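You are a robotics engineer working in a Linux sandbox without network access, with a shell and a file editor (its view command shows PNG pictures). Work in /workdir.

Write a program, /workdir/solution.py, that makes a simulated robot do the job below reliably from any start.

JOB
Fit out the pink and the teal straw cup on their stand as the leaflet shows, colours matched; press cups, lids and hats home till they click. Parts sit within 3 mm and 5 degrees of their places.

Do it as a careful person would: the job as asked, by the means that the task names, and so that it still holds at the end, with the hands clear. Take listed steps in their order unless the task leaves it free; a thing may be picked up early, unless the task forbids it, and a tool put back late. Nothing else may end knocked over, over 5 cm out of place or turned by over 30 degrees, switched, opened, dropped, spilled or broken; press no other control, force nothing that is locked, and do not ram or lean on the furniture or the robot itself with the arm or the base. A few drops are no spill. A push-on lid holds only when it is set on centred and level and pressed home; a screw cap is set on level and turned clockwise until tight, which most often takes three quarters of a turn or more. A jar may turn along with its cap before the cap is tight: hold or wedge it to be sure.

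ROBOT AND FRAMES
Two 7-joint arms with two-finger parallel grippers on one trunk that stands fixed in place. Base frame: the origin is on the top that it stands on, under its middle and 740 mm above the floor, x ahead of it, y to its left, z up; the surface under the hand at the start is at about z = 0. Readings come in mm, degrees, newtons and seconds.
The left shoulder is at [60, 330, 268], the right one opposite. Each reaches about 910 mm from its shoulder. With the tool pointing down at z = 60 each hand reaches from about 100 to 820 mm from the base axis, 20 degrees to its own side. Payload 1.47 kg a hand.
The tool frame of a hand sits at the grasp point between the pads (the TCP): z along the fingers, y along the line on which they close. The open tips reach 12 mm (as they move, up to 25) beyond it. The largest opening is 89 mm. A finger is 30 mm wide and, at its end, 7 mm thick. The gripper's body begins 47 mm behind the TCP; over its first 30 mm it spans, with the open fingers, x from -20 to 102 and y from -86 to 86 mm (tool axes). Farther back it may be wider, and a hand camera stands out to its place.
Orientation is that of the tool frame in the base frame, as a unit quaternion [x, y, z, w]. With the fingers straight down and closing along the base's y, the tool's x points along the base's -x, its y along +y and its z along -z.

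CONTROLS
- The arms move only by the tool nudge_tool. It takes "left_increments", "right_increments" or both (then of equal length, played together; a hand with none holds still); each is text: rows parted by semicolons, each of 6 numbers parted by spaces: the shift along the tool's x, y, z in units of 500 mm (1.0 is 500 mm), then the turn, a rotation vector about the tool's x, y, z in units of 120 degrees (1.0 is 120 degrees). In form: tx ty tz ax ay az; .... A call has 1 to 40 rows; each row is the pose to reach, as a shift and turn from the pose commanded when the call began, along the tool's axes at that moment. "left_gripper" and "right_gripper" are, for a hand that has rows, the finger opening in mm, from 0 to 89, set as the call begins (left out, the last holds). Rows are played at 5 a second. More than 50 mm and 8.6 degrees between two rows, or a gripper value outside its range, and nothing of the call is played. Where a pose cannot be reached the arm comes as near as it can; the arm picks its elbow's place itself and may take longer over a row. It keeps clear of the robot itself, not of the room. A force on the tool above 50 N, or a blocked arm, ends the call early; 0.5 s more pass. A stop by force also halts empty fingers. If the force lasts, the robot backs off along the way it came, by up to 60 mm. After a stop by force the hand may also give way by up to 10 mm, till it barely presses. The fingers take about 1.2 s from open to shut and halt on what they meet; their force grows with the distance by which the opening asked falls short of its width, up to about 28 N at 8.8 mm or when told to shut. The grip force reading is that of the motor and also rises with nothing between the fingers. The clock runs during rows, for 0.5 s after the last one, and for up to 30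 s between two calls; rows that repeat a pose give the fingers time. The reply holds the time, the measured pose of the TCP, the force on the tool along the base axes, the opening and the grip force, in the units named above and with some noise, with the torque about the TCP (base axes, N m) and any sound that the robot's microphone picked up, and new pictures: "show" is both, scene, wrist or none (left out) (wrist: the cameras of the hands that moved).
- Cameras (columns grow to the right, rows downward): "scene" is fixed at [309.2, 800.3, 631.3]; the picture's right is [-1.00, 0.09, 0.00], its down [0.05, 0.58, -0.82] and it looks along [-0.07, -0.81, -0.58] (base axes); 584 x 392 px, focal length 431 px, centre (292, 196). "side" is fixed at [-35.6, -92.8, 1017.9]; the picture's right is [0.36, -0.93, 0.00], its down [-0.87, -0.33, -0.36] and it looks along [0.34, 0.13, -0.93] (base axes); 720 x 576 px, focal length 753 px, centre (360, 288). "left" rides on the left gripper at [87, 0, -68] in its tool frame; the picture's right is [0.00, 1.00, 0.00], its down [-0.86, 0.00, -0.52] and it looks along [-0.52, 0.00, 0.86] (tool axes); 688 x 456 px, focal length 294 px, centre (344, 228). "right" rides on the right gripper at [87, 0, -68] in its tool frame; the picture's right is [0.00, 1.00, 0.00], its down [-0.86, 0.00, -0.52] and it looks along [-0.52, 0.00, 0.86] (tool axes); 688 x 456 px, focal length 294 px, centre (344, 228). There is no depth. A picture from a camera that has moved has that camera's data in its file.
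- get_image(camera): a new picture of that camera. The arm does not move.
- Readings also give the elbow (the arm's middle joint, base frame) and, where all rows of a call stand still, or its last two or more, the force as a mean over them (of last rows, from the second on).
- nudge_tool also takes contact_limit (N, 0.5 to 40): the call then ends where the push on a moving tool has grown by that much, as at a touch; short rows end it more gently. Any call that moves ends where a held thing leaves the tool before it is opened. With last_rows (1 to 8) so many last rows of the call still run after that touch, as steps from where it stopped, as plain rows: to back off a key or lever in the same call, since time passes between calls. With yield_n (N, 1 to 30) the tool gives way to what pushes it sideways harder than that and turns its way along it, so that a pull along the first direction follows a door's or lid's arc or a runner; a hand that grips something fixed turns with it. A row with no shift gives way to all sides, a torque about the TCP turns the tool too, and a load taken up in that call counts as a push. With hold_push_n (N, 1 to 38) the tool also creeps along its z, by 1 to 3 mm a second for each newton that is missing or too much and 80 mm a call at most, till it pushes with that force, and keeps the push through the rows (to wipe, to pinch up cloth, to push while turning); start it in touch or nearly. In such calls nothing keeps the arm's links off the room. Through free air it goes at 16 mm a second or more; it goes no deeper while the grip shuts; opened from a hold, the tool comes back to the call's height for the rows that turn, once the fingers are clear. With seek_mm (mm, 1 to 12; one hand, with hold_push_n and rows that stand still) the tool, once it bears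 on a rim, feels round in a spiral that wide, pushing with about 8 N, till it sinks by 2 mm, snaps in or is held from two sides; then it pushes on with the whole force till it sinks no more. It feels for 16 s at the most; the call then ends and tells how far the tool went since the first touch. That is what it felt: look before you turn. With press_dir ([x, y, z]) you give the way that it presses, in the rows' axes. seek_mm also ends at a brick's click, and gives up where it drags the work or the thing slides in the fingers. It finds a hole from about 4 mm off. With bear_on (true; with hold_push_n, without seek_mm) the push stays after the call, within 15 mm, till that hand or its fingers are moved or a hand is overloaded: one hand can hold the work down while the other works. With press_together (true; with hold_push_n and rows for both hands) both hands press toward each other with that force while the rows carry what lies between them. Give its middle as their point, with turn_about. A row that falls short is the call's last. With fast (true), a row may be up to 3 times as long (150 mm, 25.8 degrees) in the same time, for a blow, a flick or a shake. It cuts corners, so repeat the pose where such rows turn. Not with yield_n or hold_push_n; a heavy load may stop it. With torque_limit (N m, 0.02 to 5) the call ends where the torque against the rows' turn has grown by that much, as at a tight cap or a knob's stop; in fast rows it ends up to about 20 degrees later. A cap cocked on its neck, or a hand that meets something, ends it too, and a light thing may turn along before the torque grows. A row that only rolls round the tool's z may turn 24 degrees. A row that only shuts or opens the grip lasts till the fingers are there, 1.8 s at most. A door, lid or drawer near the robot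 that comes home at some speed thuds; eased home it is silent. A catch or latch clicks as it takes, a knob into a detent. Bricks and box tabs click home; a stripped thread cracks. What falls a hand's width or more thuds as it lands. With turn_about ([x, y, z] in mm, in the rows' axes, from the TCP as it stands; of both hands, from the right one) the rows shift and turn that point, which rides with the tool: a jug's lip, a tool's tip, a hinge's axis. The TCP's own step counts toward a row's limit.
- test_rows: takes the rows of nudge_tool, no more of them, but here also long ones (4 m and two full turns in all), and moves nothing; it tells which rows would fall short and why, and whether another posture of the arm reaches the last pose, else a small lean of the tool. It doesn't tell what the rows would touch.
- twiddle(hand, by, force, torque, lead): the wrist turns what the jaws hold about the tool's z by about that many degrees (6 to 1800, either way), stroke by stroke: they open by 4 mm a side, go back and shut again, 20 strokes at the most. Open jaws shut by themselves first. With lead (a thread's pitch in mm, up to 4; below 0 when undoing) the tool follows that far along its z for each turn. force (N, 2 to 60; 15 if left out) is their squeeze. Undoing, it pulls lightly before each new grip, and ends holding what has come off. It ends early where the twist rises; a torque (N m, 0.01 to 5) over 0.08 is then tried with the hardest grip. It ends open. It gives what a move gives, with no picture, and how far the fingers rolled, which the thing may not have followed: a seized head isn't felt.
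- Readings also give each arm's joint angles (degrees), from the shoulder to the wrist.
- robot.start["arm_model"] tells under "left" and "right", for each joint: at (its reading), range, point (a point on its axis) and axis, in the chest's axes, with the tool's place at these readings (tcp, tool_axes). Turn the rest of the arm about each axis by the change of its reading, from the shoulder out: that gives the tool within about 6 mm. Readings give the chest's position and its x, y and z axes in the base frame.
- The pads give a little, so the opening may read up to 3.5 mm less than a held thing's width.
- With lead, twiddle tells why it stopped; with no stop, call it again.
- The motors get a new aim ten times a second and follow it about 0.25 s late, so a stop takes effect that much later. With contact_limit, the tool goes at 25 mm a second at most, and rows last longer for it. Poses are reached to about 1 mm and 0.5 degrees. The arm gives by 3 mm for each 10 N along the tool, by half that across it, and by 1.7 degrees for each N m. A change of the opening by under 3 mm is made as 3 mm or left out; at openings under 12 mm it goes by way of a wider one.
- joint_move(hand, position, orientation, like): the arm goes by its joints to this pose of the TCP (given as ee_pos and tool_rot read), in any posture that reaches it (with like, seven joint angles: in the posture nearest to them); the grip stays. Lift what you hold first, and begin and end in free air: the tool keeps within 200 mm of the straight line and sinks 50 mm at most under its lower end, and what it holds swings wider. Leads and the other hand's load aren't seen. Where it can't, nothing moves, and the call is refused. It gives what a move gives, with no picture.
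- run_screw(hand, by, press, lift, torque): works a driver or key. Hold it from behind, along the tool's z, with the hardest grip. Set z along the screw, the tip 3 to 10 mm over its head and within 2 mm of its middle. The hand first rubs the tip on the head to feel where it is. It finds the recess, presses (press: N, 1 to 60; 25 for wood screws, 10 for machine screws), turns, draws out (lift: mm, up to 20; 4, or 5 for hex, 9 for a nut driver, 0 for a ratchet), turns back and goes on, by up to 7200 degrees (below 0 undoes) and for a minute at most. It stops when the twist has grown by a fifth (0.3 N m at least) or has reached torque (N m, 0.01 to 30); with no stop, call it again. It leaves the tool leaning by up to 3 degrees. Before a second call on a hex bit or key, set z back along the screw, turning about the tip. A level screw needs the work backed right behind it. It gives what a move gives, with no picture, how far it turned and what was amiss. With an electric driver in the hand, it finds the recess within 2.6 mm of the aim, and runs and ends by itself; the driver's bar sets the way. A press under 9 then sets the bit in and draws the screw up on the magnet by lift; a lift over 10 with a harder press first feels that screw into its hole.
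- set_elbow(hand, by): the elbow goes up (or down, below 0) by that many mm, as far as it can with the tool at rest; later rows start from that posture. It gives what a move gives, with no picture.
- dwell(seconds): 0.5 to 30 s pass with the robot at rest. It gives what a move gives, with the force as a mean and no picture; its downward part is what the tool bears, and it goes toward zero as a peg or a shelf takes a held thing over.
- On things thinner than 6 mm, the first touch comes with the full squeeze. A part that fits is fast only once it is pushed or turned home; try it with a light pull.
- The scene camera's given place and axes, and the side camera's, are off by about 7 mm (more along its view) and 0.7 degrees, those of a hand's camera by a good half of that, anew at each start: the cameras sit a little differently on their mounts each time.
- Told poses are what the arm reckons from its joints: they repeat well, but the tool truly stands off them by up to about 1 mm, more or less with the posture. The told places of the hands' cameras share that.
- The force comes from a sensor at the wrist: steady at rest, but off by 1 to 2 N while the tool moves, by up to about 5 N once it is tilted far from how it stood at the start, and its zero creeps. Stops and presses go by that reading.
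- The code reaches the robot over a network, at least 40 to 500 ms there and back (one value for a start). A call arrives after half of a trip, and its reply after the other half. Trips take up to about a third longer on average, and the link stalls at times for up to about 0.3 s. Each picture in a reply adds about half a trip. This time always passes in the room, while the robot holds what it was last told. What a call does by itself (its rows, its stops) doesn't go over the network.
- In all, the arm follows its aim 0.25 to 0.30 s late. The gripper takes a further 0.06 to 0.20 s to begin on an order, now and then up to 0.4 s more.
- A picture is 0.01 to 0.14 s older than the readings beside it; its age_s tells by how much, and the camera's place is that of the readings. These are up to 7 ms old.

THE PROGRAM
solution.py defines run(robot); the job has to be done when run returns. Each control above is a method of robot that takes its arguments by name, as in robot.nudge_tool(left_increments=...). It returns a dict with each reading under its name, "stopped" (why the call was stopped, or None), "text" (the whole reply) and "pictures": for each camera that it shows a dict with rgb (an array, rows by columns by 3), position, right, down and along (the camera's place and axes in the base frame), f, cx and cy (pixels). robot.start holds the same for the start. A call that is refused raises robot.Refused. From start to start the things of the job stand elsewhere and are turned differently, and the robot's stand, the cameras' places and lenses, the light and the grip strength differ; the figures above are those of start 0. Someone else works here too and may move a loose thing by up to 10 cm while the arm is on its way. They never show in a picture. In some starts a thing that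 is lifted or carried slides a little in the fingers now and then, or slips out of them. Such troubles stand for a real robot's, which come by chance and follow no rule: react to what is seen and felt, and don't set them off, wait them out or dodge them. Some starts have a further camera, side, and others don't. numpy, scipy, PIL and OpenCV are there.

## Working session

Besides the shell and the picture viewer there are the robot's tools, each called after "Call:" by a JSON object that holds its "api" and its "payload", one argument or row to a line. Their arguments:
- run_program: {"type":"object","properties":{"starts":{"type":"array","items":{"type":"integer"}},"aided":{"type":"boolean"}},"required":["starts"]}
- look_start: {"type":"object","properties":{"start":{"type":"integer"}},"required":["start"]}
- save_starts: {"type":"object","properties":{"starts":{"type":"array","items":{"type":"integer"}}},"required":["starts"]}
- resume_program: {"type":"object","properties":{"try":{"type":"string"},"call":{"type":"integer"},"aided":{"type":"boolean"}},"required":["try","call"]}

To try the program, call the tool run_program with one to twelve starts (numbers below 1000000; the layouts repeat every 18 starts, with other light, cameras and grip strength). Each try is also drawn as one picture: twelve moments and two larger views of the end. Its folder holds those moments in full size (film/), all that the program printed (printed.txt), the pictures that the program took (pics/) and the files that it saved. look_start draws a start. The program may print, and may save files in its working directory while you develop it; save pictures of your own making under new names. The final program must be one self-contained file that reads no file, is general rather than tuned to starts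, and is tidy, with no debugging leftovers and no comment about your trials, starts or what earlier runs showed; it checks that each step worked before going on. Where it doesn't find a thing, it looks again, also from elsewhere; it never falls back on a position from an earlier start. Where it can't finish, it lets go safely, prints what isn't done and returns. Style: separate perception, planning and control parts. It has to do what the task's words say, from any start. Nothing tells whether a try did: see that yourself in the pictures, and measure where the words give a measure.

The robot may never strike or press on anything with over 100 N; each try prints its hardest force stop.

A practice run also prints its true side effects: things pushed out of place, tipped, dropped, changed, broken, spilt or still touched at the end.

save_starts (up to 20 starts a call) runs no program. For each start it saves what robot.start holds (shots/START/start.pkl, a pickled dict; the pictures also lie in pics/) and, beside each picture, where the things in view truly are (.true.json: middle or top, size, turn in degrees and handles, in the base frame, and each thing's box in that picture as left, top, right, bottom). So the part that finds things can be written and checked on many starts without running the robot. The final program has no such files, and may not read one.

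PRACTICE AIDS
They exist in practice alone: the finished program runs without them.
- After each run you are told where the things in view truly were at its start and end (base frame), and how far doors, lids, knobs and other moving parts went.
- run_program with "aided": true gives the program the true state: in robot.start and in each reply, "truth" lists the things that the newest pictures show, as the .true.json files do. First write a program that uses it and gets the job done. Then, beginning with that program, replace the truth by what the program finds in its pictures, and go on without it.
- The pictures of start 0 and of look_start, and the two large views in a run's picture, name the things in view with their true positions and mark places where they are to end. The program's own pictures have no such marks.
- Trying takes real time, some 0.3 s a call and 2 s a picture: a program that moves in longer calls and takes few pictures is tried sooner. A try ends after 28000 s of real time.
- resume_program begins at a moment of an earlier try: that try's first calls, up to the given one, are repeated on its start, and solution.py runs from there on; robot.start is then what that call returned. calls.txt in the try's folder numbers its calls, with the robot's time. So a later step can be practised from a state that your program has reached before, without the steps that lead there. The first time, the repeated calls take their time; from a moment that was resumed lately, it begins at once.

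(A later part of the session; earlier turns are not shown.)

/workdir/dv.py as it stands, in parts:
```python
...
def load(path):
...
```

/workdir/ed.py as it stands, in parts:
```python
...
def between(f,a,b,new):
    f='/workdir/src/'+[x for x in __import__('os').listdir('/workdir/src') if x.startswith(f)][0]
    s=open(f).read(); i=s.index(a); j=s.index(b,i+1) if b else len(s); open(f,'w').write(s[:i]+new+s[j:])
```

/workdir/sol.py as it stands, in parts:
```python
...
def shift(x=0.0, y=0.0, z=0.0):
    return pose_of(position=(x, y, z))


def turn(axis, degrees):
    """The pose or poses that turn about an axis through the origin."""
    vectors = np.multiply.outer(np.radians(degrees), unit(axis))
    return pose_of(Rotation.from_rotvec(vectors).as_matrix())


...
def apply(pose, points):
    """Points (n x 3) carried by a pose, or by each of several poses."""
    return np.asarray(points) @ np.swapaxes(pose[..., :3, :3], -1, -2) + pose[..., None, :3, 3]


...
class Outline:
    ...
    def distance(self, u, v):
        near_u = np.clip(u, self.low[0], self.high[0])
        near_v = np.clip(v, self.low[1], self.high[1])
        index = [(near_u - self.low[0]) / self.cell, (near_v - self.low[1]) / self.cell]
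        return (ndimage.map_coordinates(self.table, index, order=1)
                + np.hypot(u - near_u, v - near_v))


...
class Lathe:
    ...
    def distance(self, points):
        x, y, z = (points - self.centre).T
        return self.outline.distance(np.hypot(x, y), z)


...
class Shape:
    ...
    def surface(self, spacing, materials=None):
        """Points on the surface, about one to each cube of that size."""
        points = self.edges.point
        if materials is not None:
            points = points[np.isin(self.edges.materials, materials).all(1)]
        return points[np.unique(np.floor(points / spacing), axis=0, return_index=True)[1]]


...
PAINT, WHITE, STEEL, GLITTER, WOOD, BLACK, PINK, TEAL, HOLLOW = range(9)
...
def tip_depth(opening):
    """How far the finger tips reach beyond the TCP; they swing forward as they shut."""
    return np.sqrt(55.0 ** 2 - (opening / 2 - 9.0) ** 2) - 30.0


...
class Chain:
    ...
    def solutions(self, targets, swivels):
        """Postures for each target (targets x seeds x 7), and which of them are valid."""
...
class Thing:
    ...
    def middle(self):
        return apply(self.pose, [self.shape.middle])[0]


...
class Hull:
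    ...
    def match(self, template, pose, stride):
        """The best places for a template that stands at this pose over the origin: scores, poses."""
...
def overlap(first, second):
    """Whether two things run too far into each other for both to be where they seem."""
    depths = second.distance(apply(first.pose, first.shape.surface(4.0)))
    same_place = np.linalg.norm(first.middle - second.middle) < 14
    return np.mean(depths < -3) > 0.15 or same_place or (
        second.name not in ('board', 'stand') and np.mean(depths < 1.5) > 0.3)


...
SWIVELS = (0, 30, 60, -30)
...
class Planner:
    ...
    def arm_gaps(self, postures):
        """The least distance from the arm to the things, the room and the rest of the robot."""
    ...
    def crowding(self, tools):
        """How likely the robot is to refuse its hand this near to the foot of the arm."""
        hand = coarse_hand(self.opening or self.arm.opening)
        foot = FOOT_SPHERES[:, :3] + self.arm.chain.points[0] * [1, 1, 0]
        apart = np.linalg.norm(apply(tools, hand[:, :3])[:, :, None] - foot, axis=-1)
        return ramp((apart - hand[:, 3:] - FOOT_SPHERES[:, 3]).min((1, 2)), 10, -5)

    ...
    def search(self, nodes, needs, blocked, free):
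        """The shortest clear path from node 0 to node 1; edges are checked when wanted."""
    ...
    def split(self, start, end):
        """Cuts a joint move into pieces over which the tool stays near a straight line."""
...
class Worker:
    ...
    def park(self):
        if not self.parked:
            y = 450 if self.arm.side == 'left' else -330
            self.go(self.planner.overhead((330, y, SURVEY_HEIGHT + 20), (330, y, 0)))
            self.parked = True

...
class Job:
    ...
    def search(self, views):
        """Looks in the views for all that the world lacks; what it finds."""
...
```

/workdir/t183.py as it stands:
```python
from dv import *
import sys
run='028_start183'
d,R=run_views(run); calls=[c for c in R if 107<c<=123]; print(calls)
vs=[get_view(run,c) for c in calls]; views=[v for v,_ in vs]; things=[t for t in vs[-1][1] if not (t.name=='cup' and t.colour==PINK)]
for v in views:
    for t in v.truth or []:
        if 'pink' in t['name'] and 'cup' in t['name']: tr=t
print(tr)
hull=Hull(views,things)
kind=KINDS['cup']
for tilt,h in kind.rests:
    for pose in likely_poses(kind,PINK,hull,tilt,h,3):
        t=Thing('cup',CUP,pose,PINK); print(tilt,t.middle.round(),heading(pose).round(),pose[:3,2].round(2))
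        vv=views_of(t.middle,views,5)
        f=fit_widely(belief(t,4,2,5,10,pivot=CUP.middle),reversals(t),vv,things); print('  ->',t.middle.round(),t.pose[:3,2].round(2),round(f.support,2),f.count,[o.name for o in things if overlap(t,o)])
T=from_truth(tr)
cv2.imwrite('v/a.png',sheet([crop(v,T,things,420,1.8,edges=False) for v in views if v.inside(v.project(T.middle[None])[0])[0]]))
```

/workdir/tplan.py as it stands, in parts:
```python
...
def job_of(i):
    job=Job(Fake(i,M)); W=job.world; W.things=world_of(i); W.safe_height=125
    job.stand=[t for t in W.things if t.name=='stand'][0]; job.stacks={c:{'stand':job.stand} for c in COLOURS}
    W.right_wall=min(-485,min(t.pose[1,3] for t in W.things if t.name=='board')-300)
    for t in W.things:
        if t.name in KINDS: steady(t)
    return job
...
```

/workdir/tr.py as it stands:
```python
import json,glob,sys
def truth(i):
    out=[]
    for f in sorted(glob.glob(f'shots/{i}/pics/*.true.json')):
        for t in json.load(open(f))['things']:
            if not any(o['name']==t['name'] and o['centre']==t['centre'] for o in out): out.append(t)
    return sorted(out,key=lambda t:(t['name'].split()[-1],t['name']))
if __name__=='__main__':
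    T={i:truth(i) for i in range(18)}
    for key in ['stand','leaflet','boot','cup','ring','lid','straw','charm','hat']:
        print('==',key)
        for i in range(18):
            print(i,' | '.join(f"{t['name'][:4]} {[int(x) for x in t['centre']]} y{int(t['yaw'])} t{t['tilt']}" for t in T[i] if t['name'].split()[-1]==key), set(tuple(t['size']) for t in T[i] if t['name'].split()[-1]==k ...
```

```bash
cd /workdir && cat >> t183.py <<'E'
b=[o for o in things if o.name=='board' and o.colour==PINK][0]
print(b.middle.round(), T.middle.round(), np.mean(b.distance(apply(T.pose,T.shape.surface(4.0)))<-3))
E
python t183.py | tail -1; cat ed.py; cat build.sh; cat devlog.py | head -120
```

```text
[ 328. -270.   32.] [ 329. -217.   17.] 0.0
def sub(f,a,b,n=1):
    f='/workdir/src/'+[x for x in __import__('os').listdir('/workdir/src') if x.startswith(f)][0]
    s=open(f).read(); assert a in s,(f,a); open(f,'w').write(s.replace(a,b) if n==0 else s.replace(a,b,n))
def between(f,a,b,new):
    f='/workdir/src/'+[x for x in __import__('os').listdir('/workdir/src') if x.startswith(f)][0]
    s=open(f).read(); i=s.index(a); j=s.index(b,i+1) if b else len(s); open(f,'w').write(s[:i]+new+s[j:])
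#!/bin/bash
# build.sh -> dev build (sol.py = solution.py, with logging); build.sh final -> solution.py without #DEV lines
cd /workdir
if [ "$1" = final ]; then cat src/*.py | grep -v '#DEV' > solution.py; cp solution.py final.py
else cat src/*.py devlog.py > sol.py; cat sol.py "$@" > solution.py; fi


# ---- dev only
import pickle, time, re
_LOG = {'f': None, 'calls': 0, 'truth': None, 't0': time.process_time(), 'views': []}
def _fmt(a):
    if isinstance(a, Thing):
        return f"<{a.name}{COLOUR_NAMES.get(a.colour,'')[:1]} {a.middle.round(1).tolist()} t{degrees_between(a.pose[:3,2],Z):.1f} h{heading(a.pose):.0f}>"
    if isinstance(a, Fit): return f'[{a.support:.2f}/{a.count}]'
    if isinstance(a, np.ndarray): return str(a.round(2).tolist())
    return str(a)
def note(*a):
    if _LOG['f'] is None: _LOG['f'] = open('dev.txt', 'w')
    print(f"#{_LOG['calls']}", *map(_fmt, a), file=_LOG['f'], flush=True)
def _tw(a, b): return twist_between(a, b) * [1, 1, 1, 57.3, 57.3, 57.3]
def _true(thing):
    key = {'handles': 'ring'}.get(thing.name, thing.name)
    c = [t for t in _LOG['truth'] or [] if t['name'].split()[-1] == key]
    if not c: return ''
    t = min(c, key=lambda t: np.linalg.norm(t['centre'] - thing.middle))
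    return f"true {t['centre']} t{t['tilt']} y{t['yaw']}"
def note_view(worker, view):
    _LOG['views'].append(dict(call=_LOG['calls'], side=worker.arm.side, tool=view.tool, error=view.lens.error, gains=view.lens.gains, screens=view.screens,
        things=[(t.name, t.colour, t.pose, t.grip) for t in worker.world.things], truth=_LOG['truth']))
    pickle.dump(_LOG['views'], open('views.pkl', 'wb'))
def note_grasp(part, g, direct):
    t = part.pose @ g.hold
    note('=== GRASP', part, '' if direct else 'REGRASP', f'cost {g.cost:.1f} w{g.pinch.width} open{g.opening:.0f} lean {degrees_between(t[:3,2],-Z):.0f}/{degrees_between(g.hold[:3,2],-Z):.0f}', 'grip', inverse(g.hold)[:3, 3].round(1), f"cpu {time.process_time()-_LOG['t0']:.0f}")
def note_lineup(part, before, stack, fits):
    m = stack[KINDS[part.name].mate]; note('lineup', part, _true(part), *fits, m, _true(m))
def note_result(part, place, fits):
    note('result', part, _true(part), 'off', (inverse(place) @ part.pose)[:3, 3], *fits)
class Recorder:
    def __init__(s, robot): s.robot = robot; s.start = robot.start; s.Refused = robot.Refused; s.f = open('replies.txt', 'w')
    def __getattr__(s, name):
        def call(**k):
            try: r = getattr(s.robot, name)(**k)
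            except s.Refused as e:
                _LOG['calls'] += 1; note('REFUSED', name, k.get('hand'), np.round(k.get('position', 0)), np.round(k.get('like', 0)), 'from', s.__dict__.get('last', {}).get(f"{k.get('hand')}_joint angles"), str(e)[:30]); raise
            _LOG['calls'] += 1
            if 'left_joint angles' in r: s.last = r
            if r.get('truth') is not None: _LOG['truth'] = r['truth']
            args = {a: (f'{b.count(";")+1} rows to {[round(float(x)*m,1) for x,m in zip(b.split(";")[-1].split(),(500,)*3+(120,)*3)]}' if 'increments' in a else b) for a, b in k.items() if a not in ('orientation', 'like', 'position')}
            side = k.get('hand') or next((a.split('_')[0] for a in k if 'increments' in a), None) or s.__dict__.get('side'); s.side = side
            extra = [l for l in r['text'].split('\n') if not re.match(r'(time|left_|right_|chest|truth|head pan)', l)]
            print(f"#{_LOG['calls']}", name, args, *([r['time']] + [r[f'{side}_{n}'] for n in ('ee_pos', 'contact_force', 'ft_torque', 'gripper_width', 'grasp_force') + (('joint angles',) if name == 'joint_move' else ())] if side and 'time' in r else []), 'STOP ' + r['stopped'] if r['stopped'] else '', extra if name != 'get_image' else '', file=s.f, flush=True)
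            return r
        return call

def guarded(f):
    import traceback
    try: f()
    except Exception as e:
        note(traceback.format_exc()); print('EXC', repr(e)[:150])
    note('END cpu', round(time.process_time()))
    return True
```

```bash
cd /workdir && cp -r src src_v5 && python - <<'E'
from ed import *
between('45','def overlap(','def find_leaflet','''def overlap(first, second):
    """Whether two things run too far into each other for both to be where they seem."""
    depths = second.distance(apply(first.pose, first.shape.surface(4.0)))
    if second.name in ('board', 'stand') and first.name != second.name:
        return np.mean(depths < -3) > 0.15
    return (np.mean(depths < -3) > 0.15 or np.mean(depths < 1.5) > 0.3
            or np.linalg.norm(first.middle - second.middle) < 14)


''')
E
cat slides.py; ls runs | tr '\n' ' '; python slides.py 01 02 | cut -c1-200
```

```text
import glob,re,sys,numpy as np
for d in sorted(sum([glob.glob(f'runs/{p}_start*') for p in sys.argv[1:]],[])):
    part=None; out=[]
    if not glob.glob(d+"/dev.txt"): continue
    for l in open(d+'/dev.txt'):
        m=re.search(r'GRASP <(\w+) .*lean (\S+) grip',l)
        if m: part=m[1]+'/'+m[2]
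        m=re.match(r'#(\d+) held (\[.*?\]) (\S+)',l)
        if m:
            t=np.array(eval(m[2]))
            if np.linalg.norm(t[:3])>2.6 or np.linalg.norm(t[3:])>3.5: out.append(f'#{m[1]} {part} {t.round(0).astype(int).tolist()} {m[3]}')
        if 'slipped' in l or 'left the tool' in l: out.append(f'{l.split()[0]} {part} DROP')
    print(d[5:],len(out)); [print('    ',o) for o in out]
002_start4 003_start1 004_start1 005_start1 006_start1 007_start20 007_start22 007_start33 008_start10 008_start3 009_start1 010_start1 010_start14 010_start9 011_start1 012_start1 013_start16 013_start9 014_start16 014_start3 014_start4 014_start9 015_start16 016_start108 016_start109 016_start110 016_start113 016_start114 016_start115 016_start116 016_start122 017_start108 017_start115 018_start126 018_start127 018_start128 018_start131 018_start133 018_start134 018_start136 018_start137 018_start138 018_start139 018_start141 018_start143 019_start128 019_start133 019_start141 020_start128 020_start133 020_start141 021_start128 022_start128 023_start126 023_start128 023_start131 023_start133 023_start134 023_start138 023_start139 023_start141 023_start143 024_start141 025_start141 026_start141 027_start141 028_start181 028_start183 028_start184 028_start186 028_start189 028_start190 028_start191 028_start194 028_start196 
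```

```bash
cd /workdir && python slides.py 016 018 023 028 | cut -c1-200; for r in 028_start181 028_start194; do echo $r; grep -n -B7 -A2 'left the tool\|slipped' runs/$r/replies.txt | cut -c1-330 | head -24; done
```

```text
016_start108 4
     #478 strawp/0/0 [-1, 2, -5, -2, -1, 0] [0.67/81]
     #486 strawp/0/0 [1, -2, 6, 1, 1, 0] [0.75/180]
     #524 strawt/0/0 [1, 0, -12, 0, 0, 0] [0.58/87]
     #531 strawt/0/0 [-4, -1, 14, 0, 1, 0] [0.52/187]
016_start109 5
     #166 cupt/0/0 DROP
     #372 lidp/8/8 [-2, 3, 5, -1, -1, 0] [0.59/147]
     #552 strawp/0/0 [1, 1, -7, -2, -1, 0] [0.73/84]
     #560 strawp/0/0 [1, -3, 9, 1, 1, 0] [0.77/189]
     #647 charm/8/8 [0, 0, 1, -3, -3, 0] [0.50/284]
016_start110 2
     #460 strawt/0/0 [-4, 0, -7, 0, 3, 0] [0.56/87]
     #467 strawt/0/0 [-3, 0, 8, 0, -3, 0] [0.59/190]
016_start113 3
     #469 strawp/0/0 [-2, 2, -7, 0, -1, 0] [0.63/80]
     #477 strawp/0/0 [2, -2, 8, 0, 1, 0] [0.74/189]
     #517 strawt/0/0 [-1, 0, 3, 0, 0, 0] [0.47/186]
016_start114 2
     #414 strawt/0/0 [2, 0, -6, 0, 2, 0] [0.59/87]
     #421 strawt/0/0 [-3, 0, 7, 0, -2, 0] [0.48/191]
016_start115 0
016_start116 4
     #361 cupp/0/0 [-2, -2, -15, -2, 1, 0] [0.38/301]
     #491 handlesp/0/0 [-4, 0, 1, 0, 4, 0] [0.60/475]
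     #906 handlesp/0/0 [-6, -5, 2, -4, 6, 2] [0.58/329]
     #984 handlesp/0/0 [-2, -1, 1, -1, 2, 2] [0.60/328]
016_start122 4
     #244 handlesp/8/8 [0, 1, 0, 1, 0, -5] [0.43/335]
     #458 lidt/8/8 [2, -1, 2, 0, -1, 0] [0.49/144]
     #544 strawt/0/0 [-2, -3, -8, 1, 0, 0] [0.63/85]
     #551 strawt/0/0 [1, 3, 3, -1, 0, 0] [0.41/193]
018_start127 4
     #584 hatp/49/60 [-1, 2, 0, 17, 13, 0] [0.66/41]
     #591 hatp/49/60 [1, -1, 1, -13, -9, 0] [0.56/135]
     #642 hatt/46/60 [-1, -3, 2, -6, 2, 0] [0.53/80]
     #648 hatt/46/60 [2, 4, -2, 3, -2, 0] [0.50/144]
018_start128 0
018_start131 4
     #380 strawp/0/0 [-1, 1, 2, 1, 1, 0] [0.74/74]
     #420 strawt/0/0 [1, 1, -6, -1, 2, 0] [0.70/78]
     #429 strawt/0/0 [-1, 0, 5, 1, -2, 0] [0.75/177]
     #599 hatt/32/75 [2, 4, 3, 0, 0, 0] [0.60/94]
018_start133 1
     #546 charm/0/0 DROP
018_start134 3
     #146 cupp/30/90 [-3, 3, 1, 0, 1, 0] [0.46/302]
     #413 strawp/0/0 [2, -2, 1, -1, -1, 0] [0.77/78]
     #618 hatt/37/75 [3, 1, 2, -1, 0, 0] [0.65/100]
018_start136 2
     #359 lidt/22/22 [0, 0, 0, -4, 0, 0] [0.37/242]
     #546 hatp/36/75 [-2, -3, 3, 0, -1, 0] [0.58/104]
018_start137 5
     #228 handlesp/0/0 [-1, 0, 1, 0, 1, 4] [0.51/342]
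     #389 lidt/8/8 [-1, 3, -1, 7, 3, 0] [0.45/225]
     #426 strawp/0/0 [-2, 2, -6, -1, -2, 0] [0.74/68]
     #440 strawp/0/0 [1, 0, 4, 1, 1, 0] [0.84/171]
     #609 hatp/5/75 [3, 0, 2, -1, -1, 0] [0.37/94]
018_start139 5
     #193 cupt/0/0 [-1, -1, -19, 0, 1, 0] [0.51/312]
     #278 handlest/0/0 [-1, -1, 1, 0, 1, -5] [0.44/340]
     #351 lidt/8/8 DROP
     #614 hatp/8/8 [3, -2, -2, -1, -1, 0] [0.45/86]
     #621 hatp/8/8 [-2, 1, 1, 1, 1, 0] [0.44/111]
018_start141 3
     #197 cupt/45/45 [3, 0, 1, 0, -2, 0] [0.58/187]
     #472 strawt/0/0 [-2, 1, -7, -1, -1, 0] [0.59/79]
     #482 strawt/0/0 [1, -2, 7, 1, 1, 0] [0.66/179]
018_start143 4
     #533 hatp/60/45 [0, -5, 0, -3, 0, 0] [0.69/56]
     #541 hatp/60/45 [-1, 4, 0, 1, 1, 0] [0.75/122]
     #582 hatt/61/45 [6, 5, 0, 2, -3, 0] [0.65/57]
     #588 hatt/61/45 [-2, -2, 0, -1, 1, 0] [0.65/113]
023_start126 1
     #422 strawt/0/0 [2, 0, 2, 0, 1, 0] [0.74/159]
023_start128 3
     #568 hatp/53/60 [-2, 2, 2, 4, 1, 0] [0.51/92]
     #574 hatp/53/60 [2, -2, -1, -2, -2, 0] [0.60/143]
     #621 hatt/1/105 [0, 0, 1, -5, -4, 0] [0.67/148]
023_start131 3
     #128 cupp/21/75 [-3, -2, 0, -1, 1, 0] [0.32/326]
     #514 charm/8/8 [0, 0, 1, -1, 3, 0] [0.40/303]
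     #672 hatt/32/75 [2, 4, 4, 1, 0, 0] [0.56/112]
023_start133 5
     #75 boott/30/30 DROP
     #310 handlest/0/0 [0, 0, 1, 0, 0, -5] [0.55/341]
     #461 strawt/0/0 DROP
     #536 strawt/1/0 [-3, 3, -1, 1, 1, 0] [0.75/78]
     #702 hatt/48/60 [1, 0, -5, 3, 0, 1] [0.43/90]
023_start134 0
023_start138 3
     #300 handlest/0/0 [0, -2, 1, -1, 0, -5] [0.53/476]
     #485 charm/8/8 [0, 0, 4, -3, 5, 0] [0.42/278]
     #532 charm/0/0 DROP
023_start139 4
     #464 charm/8/8 [0, 0, 1, 4, 2, 0] [0.53/279]
     #550 hatp/20/22 [2, 0, -2, 1, 8, 0] [0.42/86]
     #561 hatp/20/22 [-4, 0, 3, 0, -4, 0] [0.35/104]
     #566 hatp/20/22 [3, 0, -3, 0, 5, 0] [0.35/105]
023_start141 3
     #444 strawt/0/0 [2, 0, -2, 0, -1, 0] [0.60/84]
     #590 hatt/45/60 [-1, 0, -3, -1, 1, 0] [0.55/88]
     #596 hatt/45/60 [1, 1, 3, 1, 0, 0] [0.53/142]
023_start143 5
     #175 cupt/45/45 [-2, -2, 0, -2, 3, 0] [0.52/112]
     #183 cupt/45/45 [3, 2, 0, 2, -3, 0] [0.65/244]
     #530 hatp/61/45 [1, -4, 3, -2, 0, 0] [0.65/56]
     #578 hatt/61/45 [4, 6, 0, 2, -2, 0] [0.73/56]
     #584 hatt/61/45 [-2, -2, 0, -1, 1, 0] [0.67/112]
028_start181 1
     #492 charm/0/0 DROP
028_start183 0
028_start184 6
     #42 bootp/0/0 [-3, 7, 1, 26, 12, -1] [0.66/151]
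     #187 cupt/45/45 [-4, -1, -2, 0, 3, 0] [0.48/86]
     #195 cupt/45/45 [6, 2, 1, 1, -4, 0] [0.58/191]
     #602 hatt/8/8 [-4, -5, -9, 16, -10, 0] [0.43/84]
     #612 hatt/8/8 [4, 7, 9, -21, 13, 0] [0.38/85]
     #617 hatt/8/8 [0, -1, -10, 31, -20, 0] [0.41/105]
028_start186 0
028_start189 1
     #193 cupp/0/0 [0, 1, 2, 0, 0, 0] [0.45/277]
028_start190 1
     #127 cupp/33/60 [-1, -3, 1, -1, 0, 0] [0.55/190]
028_start191 1
     #584 hatt/17/90 [-2, -3, 1, 2, -1, 0] [0.55/101]
028_start194 4
     #336 lidt/8/8 [1, 2, 3, 1, -1, 0] [0.43/152]
     #406 strawt/0/0 [-2, -1, -5, 0, -3, 0] [0.43/80]
     #412 strawt/0/0 [2, 0, 6, -1, 2, 0] [0.66/177]
     #482 charm/0/0 DROP
028_start196 3
     #610 hatp/24/22 [0, 0, 4, -4, 5, 0] [0.43/68]
     #615 hatp/24/22 [0, 0, -3, 0, -1, 0] [0.43/74]
     #660 hatt/63/45 [3, 1, 1, 0, 1, 0] [0.56/62]
028_start181
483-#485 joint_move {'hand': 'right'} 846.8 [427.3, -81.4, 290.8] [0.7, -0.4, -0.9] [0.13, 0.11, 0.04] 88.8 0.0 [-54.9, -23.3, 61.1, 121.5, 56.4, 85.7, 64.6]  []
484-#486 dwell {'seconds': 0.5} 847.9 [427.0, -81.2, 290.6] [0.7, -0.5, -1.1] [0.15, 0.11, 0.05] 88.8 0.0  []
485-#487 get_image {'camera': 'left'}  
486-#488 dwell {'seconds': 0.5} 849.2 [427.0, -81.2, 290.6] [0.7, -0.4, -1.2] [0.15, 0.11, 0.04] 88.8 0.0  []
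487-#489 get_image {'camera': 'right'}  
488-#490 nudge_tool {'left_increments': '2 rows to [-2.9, -0.5, 13.9, 0.0, 0.4, -0.2]'} 860.6 [392.9, 32.0, 226.9] [-0.2, 0.0, 0.0] [0.0, -0.03, 0.0] 38.0 25.5  ["left joints allow a turn about the tool's z of: [220.0, -170.0]"]
489-#491 dwell {'seconds': 0.5} 861.7 [393.1, 32.0, 227.2] [-0.4, 0.0, 0.0] [0.01, -0.05, 0.0] 38.0 25.5  []
490:#492 nudge_tool {'left_increments': '16 rows to [-0.2, 0.0, 61.0, -0.0, -0.0, 0.0]', 'contact_limit': 4.0} 864.4 [393.1, 31.7, 185.5] [-0.1, 0.0, -0.2] [0.0, -0.01, 0.0] 27.5 0.0 STOP stopped in row 12 (left hand): the held thing left the tool; the commanded pose is now the measured one ["left joints allow a turn about the t
491-#493 dwell {'seconds': 0.5} 865.5 [393.1, 31.7, 185.6] [0.0, 0.2, -0.1] [-0.02, 0.01, 0.0] 27.5 0.0  []
492-#494 joint_move {'hand': 'left'} 873.3 [539.0, 36.5, 335.3] [-0.1, 0.6, -0.1] [-0.05, -0.02, -0.07] 27.5 0.1 [-20.6, -17.0, 50.7, 134.1, -14.1, 7.5, 96.9]  []
028_start194
473-#473 nudge_tool {'left_increments': '2 rows to [0.0, 0.0, 0.0, 0.0, 0.0, 0.0]', 'left_gripper': 27.9} 951.6 [202.9, 221.2, 45.0] [0.2, -0.2, 0.2] [0.04, 0.03, 0.0] 38.0 25.7  ["left joints allow a turn about the tool's z of: [230.0, -130.0]"]
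474-#474 dwell {'seconds': 0.5} 952.9 [202.9, 221.2, 45.0] [0.2, -0.3, 0.3] [0.06, 0.03, 0.0] 38.0 25.8  []
475-#475 nudge_tool {'left_increments': '10 rows to [0.0, 0.0, -50.0, 0.0, 0.0, 0.0]', 'contact_limit': 14} 955.6 [202.1, 221.7, 95.2] [0.3, -0.1, 0.0] [0.02, 0.03, 0.0] 38.0 25.2  ["left joints allow a turn about the tool's z of: [230.0, -20.0]"]
476-#476 nudge_tool {'left_increments': '3 rows to [0.0, 0.0, -83.0, 0.0, 0.0, 0.0]'} 957.0 [202.4, 221.8, 178.2] [0.2, 0.2, 0.1] [-0.01, 0.03, 0.01] 38.0 25.4  ["left joints allow a turn about the tool's z of: [10.0, -20.0]"]
477-#478 joint_move {'hand': 'left'} 959.1 [342.5, 19.7, 231.4] [0.4, 0.0, -0.3] [-0.01, 0.03, -0.04] 38.0 26.4 [-13.0, -27.3, 41.3, 143.0, -115.8, -28.3, 32.2]  []
478-#480 joint_move {'hand': 'left'} 960.7 [402.4, -32.4, 287.6] [0.7, 0.2, 0.1] [-0.02, 0.05, -0.06] 38.0 25.6 [-12.5, -24.7, 45.1, 138.9, -95.4, -13.6, 32.8]  []
479-#481 joint_move {'hand': 'left'} 962.1 [447.1, -49.8, 327.8] [0.6, 0.0, -0.4] [0.0, 0.01, -0.02] 38.0 25.9 [-9.4, -20.9, 47.1, 134.8, -75.7, 2.4, 33.1]  []
480:#482 joint_move {'hand': 'left'} 964.5 [412.4, -33.9, 277.8] [0.0, -0.9, -0.8] [0.06, 0.06, 0.04] 27.6 0.1 [-2.2, 4.2, 57.6, 108.2, -24.2, 68.2, 30.1] STOP stopped (left hand): the held thing left the tool; the commanded pose is now the measured one ['heard: thud', 'stopped (left hand): the held thing left the tool; the comm
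481-#483 dwell {'seconds': 0.5} 965.8 [413.7, -33.7, 278.6] [0.3, 0.0, 0.1] [0.0, 0.04, 0.01] 27.6 0.0  ['heard: thud']
482-#484 nudge_tool {'right_increments': '2 rows to [0.0, 0.0, 0.0, 0.0, 0.0, 0.0]', 'right_gripper': 89.0} 967.6 [357.5, -301.8, 296.7] [0.9, -0.4, -0.1] [0.02, 0.08, -0.09] 88.7 0.1  ["right joints allow a turn about the tool's z of: [30.0, -330.0]", 'heard: thud']
```

```bash
cd /workdir && ls runs/028_start194 runs/028_start194/film | head -40; cat runs/028_start194/printed.txt | tail -5; grep -n 'GRASP <charm' runs/02[38]*/dev.txt | cut -c1-170; grep -h 'joint_move' runs/028_start194/replies.txt | sed -n '/#46[0-9]/p' | cut -c1-220
```

```text
runs/028_start194:
calls.txt
dev.txt
film
film.png
pics
printed.txt
replies.txt
solution.py
views.pkl

runs/028_start194/film:
00_0s.png
01_24s.png
02_114s.png
03_156s.png
04_198s.png
05_266s.png
06_382s.png
07_481s.png
08_593s.png
09_730s.png
10_1004s.png
11_1172s.png
Stopped: the charm was not found. Not done: teal charm, pink hat, teal hat.
runs/023_start126/dev.txt:147:#433 === GRASP <charm [177.7, -228.3, 21.2] t0.0 h35>  cost 10.1 w37.9 open56 lean 0/0 grip [0.0, 0.0, 27.0] cpu 260
runs/023_start126/dev.txt:160:#475 === GRASP <charm [186.4, 327.7, 21.3] t0.1 h30>  cost 12.6 w41.8 open60 lean 30/30 grip [13.0, 0.0, 24.1] cpu 287
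runs/023_start128/dev.txt:157:#469 === GRASP <charm [235.2, -320.1, 21.0] t0.0 h34>  cost 8.5 w37.9 open56 lean 0/0 grip [0.0, 0.0, 27.0] cpu 261
runs/023_start128/dev.txt:170:#509 === GRASP <charm [207.7, 243.7, 20.6] t0.1 h24>  cost 9.5 w37.9 open56 lean 0/0 grip [0.0, -0.0, 27.0] cpu 294
runs/023_start131/dev.txt:151:#441 === GRASP <charm [230.2, -193.5, 21.0] t0.1 h32>  cost 8.5 w37.9 open56 lean 8/8 grip [0.5, -0.0, 25.0] cpu 273
runs/023_start131/dev.txt:162:#475 === GRASP <charm [239.1, 379.8, 21.0] t0.1 h31>  cost 9.7 w37.9 open56 lean 8/8 grip [-0.5, 0.0, 25.0] cpu 298
runs/023_start133/dev.txt:196:#554 === GRASP <charm [200.8, -222.2, 21.1] t0.1 h31>  cost 8.5 w37.9 open56 lean 0/0 grip [0.0, -0.0, 27.0] cpu 325
runs/023_start133/dev.txt:209:#593 === GRASP <charm [186.8, 329.1, 21.4] t0.1 h30>  cost 12.7 w41.8 open60 lean 30/30 grip [13.0, 0.0, 24.1] cpu 352
runs/023_start134/dev.txt:159:#443 === GRASP <charm [204.8, -326.7, 21.1] t0.1 h31>  cost 9.4 w37.9 open56 lean 0/0 grip [0.0, -0.0, 27.0] cpu 261
runs/023_start134/dev.txt:171:#482 === GRASP <charm [238.0, 228.1, 20.9] t0.0 h30>  cost 8.6 w37.9 open56 lean 8/8 grip [-0.5, -0.0, 25.0] cpu 285
runs/023_start138/dev.txt:169:#460 === GRASP <charm [239.2, -292.0, 20.3] t0.0 h34>  cost 9.8 w37.9 open56 lean 8/8 grip [-0.5, -0.0, 25.0] cpu 282
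runs/023_start138/dev.txt:185:#510 === GRASP <charm [235.6, 280.3, 20.7] t0.1 h30>  cost 9.8 w37.9 open56 lean 0/0 grip [0.0, -0.0, 27.0] cpu 322
runs/023_start138/dev.txt:197:#563 === GRASP <charm [417.3, -117.0, 5.0] t0.0 h35>  cost 9.7 w37.9 open50 lean 8/8 grip [0.5, -0.0, 27.0] cpu 329
runs/023_start139/dev.txt:152:#446 === GRASP <charm [237.8, -250.8, 20.9] t0.0 h22>  cost 9.0 w37.9 open56 lean 8/8 grip [-0.5, 0.0, 25.0] cpu 259
runs/023_start139/dev.txt:166:#488 === GRASP <charm [248.9, 272.4, 21.1] t0.1 h34>  cost 9.2 w37.9 open56 lean 8/8 grip [-0.5, -0.0, 25.0] cpu 300
runs/023_start141/dev.txt:151:#460 === GRASP <charm [237.4, -169.3, 21.3] t0.1 h30>  cost 6.8 w37.9 open56 lean 0/0 grip [0.0, -0.0, 27.0] cpu 239
runs/023_start141/dev.txt:162:#493 === GRASP <charm [245.0, 379.8, 21.1] t0.1 h30>  cost 9.3 w37.9 open56 lean 8/8 grip [0.5, -0.0, 25.0] cpu 263
runs/023_start143/dev.txt:142:#430 === GRASP <charm [255.6, -222.1, 21.0] t0.1 h32>  cost 8.3 w37.9 open56 lean 0/0 grip [0.0, -0.0, 27.0] cpu 198
runs/023_start143/dev.txt:153:#464 === GRASP <charm [205.1, 324.7, 20.5] t0.0 h31>  cost 9.5 w37.9 open56 lean 0/0 grip [0.0, -0.0, 27.0] cpu 222
runs/028_start181/dev.txt:136:#422 === GRASP <charm [240.0, -220.7, 21.3] t0.0 h30>  cost 8.3 w37.9 open56 lean 8/8 grip [-0.5, 0.0, 25.0] cpu 195
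runs/028_start181/dev.txt:147:#457 === GRASP <charm [232.9, 328.3, 21.3] t0.1 h29>  cost 8.6 w37.9 open56 lean 0/0 grip [0.0, -0.0, 27.0] cpu 222
runs/028_start184/dev.txt:152:#445 === GRASP <charm [236.5, -269.7, 20.9] t0.0 h30>  cost 8.7 w37.9 open56 lean 8/8 grip [0.5, -0.0, 25.0] cpu 189
runs/028_start184/dev.txt:165:#485 === GRASP <charm [237.5, 277.0, 20.9] t0.1 h30>  cost 9.0 w37.9 open56 lean 8/8 grip [0.5, -0.0, 25.0] cpu 212
runs/028_start186/dev.txt:139:#429 === GRASP <charm [237.2, -269.1, 21.2] t0.1 h30>  cost 9.3 w37.9 open56 lean 8/8 grip [-0.5, -0.0, 25.0] cpu 225
runs/028_start186/dev.txt:152:#471 === GRASP <charm [210.6, 280.5, 20.8] t0.0 h35>  cost 10.1 w37.9 open56 lean 8/8 grip [0.5, -0.0, 25.0] cpu 263
runs/028_start189/dev.txt:183:#497 === GRASP <charm [245.9, -214.5, 21.1] t0.1 h28>  cost 8.2 w37.9 open56 lean 8/8 grip [0.5, -0.0, 25.0] cpu 243
runs/028_start189/dev.txt:194:#532 === GRASP <charm [250.3, 339.1, 20.8] t0.1 h26>  cost 8.9 w37.9 open56 lean 8/8 grip [-0.5, -0.0, 25.0] cpu 278
runs/028_start190/dev.txt:143:#430 === GRASP <charm [246.0, -176.2, 21.3] t0.0 h29>  cost 6.8 w37.9 open56 lean 0/0 grip [0.0, -0.0, 27.0] cpu 231
runs/028_start190/dev.txt:154:#464 === GRASP <charm [236.4, 357.0, 20.8] t0.0 h37>  cost 9.5 w37.9 open56 lean 0/0 grip [0.0, -0.0, 27.0] cpu 262
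runs/028_start191/dev.txt:143:#439 === GRASP <charm [242.1, -267.6, 20.9] t0.0 h27>  cost 8.9 w37.9 open56 lean 8/8 grip [0.5, -0.0, 25.0] cpu 240
runs/028_start191/dev.txt:156:#478 === GRASP <charm [252.0, 270.8, 20.9] t0.1 h30>  cost 9.0 w37.9 open56 lean 8/8 grip [0.5, -0.0, 25.0] cpu 270
runs/028_start194/dev.txt:139:#423 === GRASP <charm [177.6, -317.2, 20.8] t0.0 h32>  cost 12.9 w41.8 open60 lean 30/30 grip [13.0, 0.0, 24.1] cpu 279
runs/028_start194/dev.txt:148:#459 === GRASP <charm [201.8, 221.0, 21.0] t0.1 h31>  cost 8.6 w37.9 open56 lean 0/0 grip [0.0, -0.0, 27.0] cpu 301
runs/028_start196/dev.txt:182:#502 === GRASP <charm [220.4, -225.1, 21.2] t0.1 h20>  cost 9.1 w37.9 open56 lean 8/8 grip [-0.5, 0.0, 25.0] cpu 289
runs/028_start196/dev.txt:196:#545 === GRASP <charm [238.4, 330.4, 20.9] t0.1 h30>  cost 9.8 w37.9 open56 lean 0/0 grip [0.0, -0.0, 27.0] cpu 334
#461 joint_move {'hand': 'left'} 934.9 [480.9, 59.1, 237.4] [0.0, -0.2, 0.0] [0.03, -0.01, 0.0] 55.7 0.1 [-14.9, 1.6, 51.1, 116.0, -10.5, 57.2, -5.5]  []
#462 joint_move {'hand': 'left'} 936.6 [550.6, 40.3, 354.0] [0.1, -0.1, -0.3] [0.03, -0.02, 0.02] 55.7 0.1 [-12.1, -12.8, 43.0, 126.5, -47.8, 20.0, -3.6]  []
#463 joint_move {'hand': 'left'} 938.7 [416.4, 6.4, 279.9] [0.5, -0.6, -0.1] [0.04, 0.03, 0.02] 55.7 0.0 [-14.5, -22.8, 39.7, 139.2, -101.2, -19.5, 13.6]  []
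#464 joint_move {'hand': 'left'} 940.7 [201.9, 220.8, 171.7] [0.4, -0.1, 0.1] [0.03, 0.05, 0.0] 55.7 0.1 [-17.3, -33.0, 36.8, 151.1, -157.2, -58.5, 33.3]  []
```

```bash
cd /workdir && python - <<'E'
import pickle,numpy as np
st=pickle.load(open('shots/0/start.pkl','rb')) if __import__('os').path.exists('shots/0/start.pkl') else None
import glob
st=pickle.load(open(sorted(glob.glob('shots/*/start.pkl'))[0],'rb'))
for s in ('left','right'): print(s, st['arm_model'][s]['range'])
E
cat tplan.py; cat moves.py; cat fake.py | head -60
```

```text
left [[-175.0, 175.0], [-116.0, 118.0], [-175.0, 175.0], [-3.0, 181.0], [-175.0, 175.0], [-95.0, 178.0], [-175.0, 175.0]]
right [[-175.0, 175.0], [-116.0, 118.0], [-175.0, 175.0], [-3.0, 181.0], [-175.0, 175.0], [-95.0, 178.0], [-175.0, 175.0]]
"""offline grasp planning over the truth of all layouts"""
from dv import *
from tr import truth
from fake import Fake
import sys
def world_of(i):
    T=truth(i); things=[]
    for t in T:
        x=from_truth(t)
        if x is not None:
            if t['tilt']>1: x.pose=shift(*t['centre'])@turn(Z,t['yaw'])@turn(X,t['tilt'])@shift(*-x.shape.middle)
            things.append(x)
    for c,side in ((PINK,1),(TEAL,-1)):
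        st=[t for t in things if t.name=='straw' and t.colour==c][0]; ch=min([t for t in things if t.name=='charm'],key=lambda t:np.linalg.norm(t.middle-st.middle))
        d=st.middle-ch.middle; yaw=np.degrees(np.arctan2(d[1],d[0])-np.arctan2(-90*side,180))
        things.append(Thing('board',BOARDS[c],shift(*st.middle[:2],0)@turn(Z,yaw)@shift(-90,90*side),c))
    l=([t for t in T if 'leaflet' in t['name']]+[{'centre':[560,0,133],'yaw':-90}])[0]
    things.append(Thing('leaflet',LEAFLET,shift(*l['centre'])@turn(Z,wrapped(l['yaw'],90))@turn(Y,-62)@shift(-150)))
    return things
def job_of(i):
    job=Job(Fake(i,M)); W=job.world; W.things=world_of(i); W.safe_height=125
    job.stand=[t for t in W.things if t.name=='stand'][0]; job.stacks={c:{'stand':job.stand} for c in COLOURS}
    W.right_wall=min(-485,min(t.pose[1,3] for t in W.things if t.name=='board')-300)
    for t in W.things:
        if t.name in KINDS: steady(t)
    return job
if __name__=='__main__':
  only=[a for a in sys.argv[1:] if not a.isdigit()]
  for i in [int(a) for a in sys.argv[1:] if a.isdigit()]:
    job=job_of(i); out=[]
    for kind in PARTS:
        for c in COLOURS:
            ps=[p for p in job.loose() if p.name==kind.name and p.colour in (c,None)]
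            if not ps: continue
            part=job.part_for(kind,c); t0=time.time()
            if not only or kind.name in only:
              try:
                w,g,direct=job.plan_take(part,kind,c,[])
                out.append(f"{kind.name}{COLOUR_NAMES[c][0]}:{w.arm.side[0]}{'' if direct else ' REGRASP'} c{g.cost:.1f} p{degrees_between(g.hold[:3,2],-Z):.0f} {time.time()-t0:.0f}s")
              except NoWay as e: out.append(f'{kind.name}{COLOUR_NAMES[c][0]}: NOWAY {part.middle.round()} t{degrees_between(part.pose[:3,2],Z):.0f} {time.time()-t0:.0f}s')
            part.pose=place_of(kind,c,job.stacks[c]); job.stacks[c][kind.name]=part
    print(i,' | '.join(out),flush=True)
"""when did loose things truly move (aided runs)"""
from dv import *
import sys
for run in sys.argv[1:]:
    d,R=run_views(run); last={}
    for c,r in R.items():
        for t in r['truth'] or []:
            k=(t['name'],t['centre'][1]>0 if 'charm' in t['name'] else 0); s=(t['centre'],t['yaw'],t['tilt'])
            if k in last and (np.linalg.norm(np.subtract(s[0],last[k][1][0]))>1.8 or abs(s[1]-last[k][1][1])>3) and s[0][2]<70 and abs(s[0][2]-29)>1.5 and abs(s[0][2]-56)>4: print(run,k[0],last[k],'->',c,s)
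            last[k]=(c,s)
import pickle,numpy as np,sys,time
from scipy.spatial.transform import Rotation as Rot
class Fake:
    """kinematic stand-in"""
    class Refused(Exception): pass
    def __init__(s,i,M):
        s.M=M; s.start=pickle.load(open(f'shots/{i}/start.pkl','rb')); s.ch={h:M.Chain(s.start['arm_model'][h],s.start['chest position'],h) for h in('left','right')}
        s.q={h:s.ch[h].rest.copy() for h in s.ch}; s.w={h:88.7 for h in s.ch}; s.n=0
    def reply(s):
        s.n+=1; o={'text':'','stopped':None,'time':s.n}
        for h in s.ch:
            T=s.ch[h].tool(s.q[h])[0]; o[h+'_ee_pos']=T[:3,3]; o[h+'_tool_rot']=Rot.from_matrix(T[:3,:3]).as_quat(); o[h+'_joint angles']=np.degrees(s.q[h]); o[h+'_contact_force']=[0,0,0]; o[h+'_gripper_width']=s.w[h]
        return o
    def joint_move(s,hand,position,orientation,like): s.q[hand]=np.radians(like); return s.reply()
    def dwell(s,seconds): return s.reply()
    def get_image(s,camera): return {'pictures':s.start['pictures']}
    def nudge_tool(s,**k):
        for h in s.ch:
            if h+'_increments' in k:
                T=s.ch[h].tool(s.q[h])[0]
                for row in k[h+'_increments'].split(';'):
                    r=np.array(row.split(),float); G=T@s.M.pose_of(Rot.from_rotvec(r[3:]*120,degrees=True).as_matrix(),r[:3]*500)
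                    s.q[h]=s.ch[h].solve(s.q[h][None],G[None],10)[0][0]
                s.w[h]=k.get(h+'_gripper',s.w[h])
        return s.reply()
if __name__=='__main__':
    import solution as M
    for i in sys.argv[1:]:
        t=time.time(); M.run(Fake(int(i),M)); print('==',i,time.time()-t)
```

```bash
cd /workdir && cat > flips.py <<'E'
import glob,re,sys,numpy as np,collections
tab=collections.defaultdict(list)
for d in sorted(sum([glob.glob(f'runs/{p}_start*') for p in sys.argv[1:]],[])):
    G=[(int(m[1]),m[2],m[3]) for l in open(d+'/dev.txt') for m in [re.match(r'#(\d+) === GRASP <([a-z]+?)[pt]? (\[.*?\])',l)] if m]
    L=[l for l in open(d+'/replies.txt')]
    for c,name,pos in G:
        held=False; q=[]; side=None; last={}; t0=None; zs=[]
        for l in L:
            n=int(l.split()[0][1:])
            m=re.match(r"#\d+ joint_move \{'hand': '(\w+)'\} ([\d.]+) (\[.*?\]).*(\[[-\d., ]+\])  \[",l)
            if m: last[m[1]]=np.array(eval(m[4]))
            if n<=c: continue
            if not held and "'contact_limit': 14" in l:
                held=True; side='left' if 'left_inc' in l else 'right'; q=[last[side]]; t0=float(re.search(r'\} ([\d.]+) ',l)[1]); continue
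            if held and m and m[1]==side: q.append(last[side]); zs.append(eval(m[3])[2])
            if held and (f'{side}_gripper' in l or 'left the tool' in l): t1=float(re.search(r'\} ([\d.]+) ',l)[1]); break
        if len(q)>1:
            q=np.array(q); tab[name].append((q[:,5].min()<10, np.abs(np.diff(q,axis=0)).sum(0)[4], len(q)-1, max(zs), t1-t0))
for k,v in tab.items():
    v=np.array(v,float); print(k,len(v),'flipped',int(v[:,0].sum()),'q5 travel',v[:,1].mean().round(),'moves',v[:,2].mean().round(1),'zmax',np.percentile(v[:,3],[50,90]).round(),'held s',np.percentile(v[:,4],[50,90]).round())
E
python flips.py 023 028
```

```text
boot 39 flipped 1 q5 travel 12.0 moves 1.2 zmax [188. 220.] held s [27. 36.]
cup 43 flipped 12 q5 travel 58.0 moves 2.4 zmax [271. 340.] held s [34. 39.]
handles 36 flipped 0 q5 travel 8.0 moves 1.7 zmax [266. 273.] held s [30. 41.]
lid 34 flipped 0 q5 travel 12.0 moves 1.4 zmax [184. 232.] held s [27. 35.]
straw 37 flipped 0 q5 travel 16.0 moves 2.6 zmax [364. 381.] held s [29. 34.]
charm 35 flipped 20 q5 travel 95.0 moves 2.9 zmax [324. 353.] held s [34. 49.]
hat 35 flipped 14 q5 travel 65.0 moves 2.7 zmax [265. 368.] held s [35. 43.]
```

```bash
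cd /workdir && ./build.sh && cat > tflip.py <<'E'
from tplan import *
job=job_of(194%18); w=job.left; job.right.park(); P=w.planner; P.opening=56
for pos in [(202,221,45),(238,280,45),(180,325,45),(245,380,45)]:
  print(pos)
  for pitch in (0,):
    for yaw in range(0,360,30):
        T=shift(*pos)@turn(Z,yaw)@turn(Y,180)
        o,v=w.arm.chain.solutions(T[None],SWIVELS); f=o[v]
        if not len(f): continue
        g=P.arm_gaps(f); 
        s=''
        for name,sel in (('normal',f[:,5]>0),('flip',f[:,5]<0)):
            if sel.any():
                k=np.flatnonzero(sel)[g[sel].argmax()]; s+=f' {name} gap {g[k]:.0f} {np.degrees(f[k]).round()}'
        print('  ',yaw,s,'crowd',P.crowding(T[None]).round(2))
E
python tflip.py | head -30
```

```text
(202, 221, 45)
   0  flip gap 25 [ -30.   -9.   60.  158. -163.  -28.   15.] crowd [0.]
   30  flip gap 25 [ -30.   -9.   60.  158. -163.  -28.   45.] crowd [0.]
   60  flip gap 25 [ -30.   -9.   60.  158. -163.  -28.   75.] crowd [0.]
   90  flip gap 25 [ -30.   -9.   60.  158. -163.  -28.  105.] crowd [0.]
   150  flip gap 25 [ -30.   -9.   60.  158. -163.  -28.  164.] crowd [0.]
   180  flip gap 25 [ -30.   -9.   60.  158. -163.  -28. -166.] crowd [0.]
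   210  flip gap 25 [ -30.   -9.   60.  158. -163.  -28. -136.] crowd [0.]
   240  flip gap 25 [ -30.   -9.   60.  158. -163.  -28. -106.] crowd [0.]
   270  flip gap 25 [ -30.   -9.   60.  158. -163.  -28.  -76.] crowd [0.]
   330  flip gap 18 [ -30.   -9.   60.  158. -163.  -28.  -16.] crowd [0.63]
(238, 280, 45)
   0  flip gap 28 [ -49.   -6.   60.  157. -168.  -27.   -0.] crowd [0.]
   30  flip gap 32 [ -49.   -6.   60.  157. -168.  -27.   30.] crowd [0.]
   60  flip gap 32 [ -49.   -6.   60.  157. -168.  -27.   60.] crowd [0.]
   90  flip gap 32 [ -49.   -6.   60.  157. -168.  -27.   90.] crowd [0.]
   120  flip gap 32 [ -49.   -6.   60.  157. -168.  -27.  120.] crowd [0.]
   210  flip gap 32 [ -49.   -6.   60.  157. -168.  -27. -150.] crowd [0.]
   240  flip gap 32 [ -49.   -6.   60.  157. -168.  -27. -120.] crowd [0.]
   270  flip gap 32 [ -49.   -6.   60.  157. -168.  -27.  -90.] crowd [0.]
   300  flip gap 32 [ -49.   -6.   60.  157. -168.  -27.  -60.] crowd [0.]
(180, 325, 45)
   0  flip gap -39 [ -39.  -19.   30.  170. -160.  -28.  -29.] crowd [1.]
   30  flip gap -7 [ 44. -19. -30. 170. 160. -28.  64.] crowd [1.]
   60  flip gap 5 [ 44. -19. -30. 170. 160. -28.  94.] crowd [1.]
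   90  flip gap -10 [ 44. -19. -30. 170. 160. -28. 124.] crowd [1.]
   120  flip gap 9 [ 44. -19. -30. 170. 160. -28. 154.] crowd [1.]
   150  flip gap -2 [ -39.  -19.   30.  170. -160.  -28.  121.] crowd [1.]
   180  flip gap -0 [  44.  -19.  -30.  170.  160.  -28. -146.] crowd [1.]
   210  flip gap 10 [  44.  -19.  -30.  170.  160.  -28. -116.] crowd [1.]
```

```bash
cd /workdir && grep -h 'GRASP' runs/02[38]*/dev.txt | sed -E 's/.*GRASP <([a-z]+)[pt] .* t([0-9]+)\..* (w[0-9.]+) open[0-9]+ lean [0-9]+\/([0-9]+) grip (.*) cpu.*/\1 tilt\2 \3 pitch\4 \5/; s/.*GRASP <(charm) .* (w[0-9.]+) open[0-9]+ lean [0-9]+\/([0-9]+) grip (.*) cpu.*/\1 \2 pitch\3 \4/; s/-0\.0/0.0/g; s/tilt(89|90|88|91)/tilt90/' | sort | uniq -c | sort -k2,2 -k1,1nr | awk '{k=$2; n[k]++; if (n[k]<=5) print}'; python -c "
from sol import *
print([(w,round(tip_depth(w),1)) for w in (8,19,37.9,53.6,56.8,57.9,59.6)])"
```

```text
     13 boot tilt0 w59.6 pitch30 [19.2, 0.0, 32.8]
      8 boot tilt0 w59.6 pitch22 [16.8, 0.0, 33.2]
      3 boot tilt0 w59.6 pitch22 [-16.8, 0.0, 33.2]
      2 boot tilt0 w59.6 pitch0 [0.0, 0.0, 33.4]
      2 boot tilt0 w59.6 pitch15 [15.0, 0.0, 33.8]
     14 charm w37.9 pitch0 [0.0, 0.0, 27.0]
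      9 charm w37.9 pitch8 [-0.5, 0.0, 25.0]
      8 charm w37.9 pitch8 [0.5, 0.0, 25.0]
      3 charm w41.8 pitch30 [13.0, 0.0, 24.1]
      1 charm w37.9 pitch8 [0.5, 0.0, 27.0]
     14 cup tilt0 w53.6 pitch0 [0.0, 0.0, 93.7]
      4 cup tilt90 w53.6 pitch60 [-47.5, 0.0, 43.8]
      3 cup tilt90 w53.6 pitch45 [37.1, 0.0, 51.1]
      3 cup tilt90 w53.6 pitch75 [69.7, 0.0, 34.1]
      1 cup tilt0 w53.6 pitch0 [0.0, 0.0, 80.0]
     27 handles tilt0 w57.9 pitch0 [0.0, 0.0, 68.8]
      3 handles tilt0 w57.9 pitch0 [0.0, 0.0, 67.3]
      2 handles tilt0 w57.9 pitch0 [0.0, 0.0, 69.8]
      1 handles tilt0 w57.9 pitch8 [-7.2, 0.0, 66.8]
      1 handles tilt0 w57.9 pitch8 [11.2, 0.0, 66.8]
      2 hat tilt105 w19 pitch60 [-8.3, 0.0, 25.5]
      1 hat tilt0 w19 pitch8 [11.4, 0.0, 27.1]
      1 hat tilt1 w19 pitch0 [0.0, 0.0, 14.1]
      1 hat tilt1 w19 pitch22 [-12.2, 0.0, 26.9]
      1 hat tilt1 w19 pitch22 [12.2, 0.0, 26.9]
     12 lid tilt0 w56.8 pitch0 [0.0, 0.0, 27.9]
      7 lid tilt0 w56.8 pitch8 [-5.7, 0.0, 27.7]
      7 lid tilt0 w56.8 pitch8 [5.7, 0.0, 27.7]
      3 lid tilt0 w56.8 pitch15 [11.1, 0.0, 29.0]
      2 lid tilt0 w56.8 pitch22 [12.5, 0.0, 28.5]
     34 straw tilt0 w8 pitch0 [0.0, 0.0, 157.9]
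      1 straw tilt1 w8 pitch0 [0.0, 0.0, 157.9]
      1 straw tilt1 w8 pitch0 [0.0, 0.0, 164.6]
      1 straw tilt90 w8 pitch90 [-138.2, 0.0, 23.8]
[(8, np.float64(24.8)), (19, np.float64(25.0)), (37.9, np.float64(24.1)), (53.6, np.float64(22.0)), (56.8, np.float64(21.5)), (57.9, np.float64(21.3)), (59.6, np.float64(20.9))]
```

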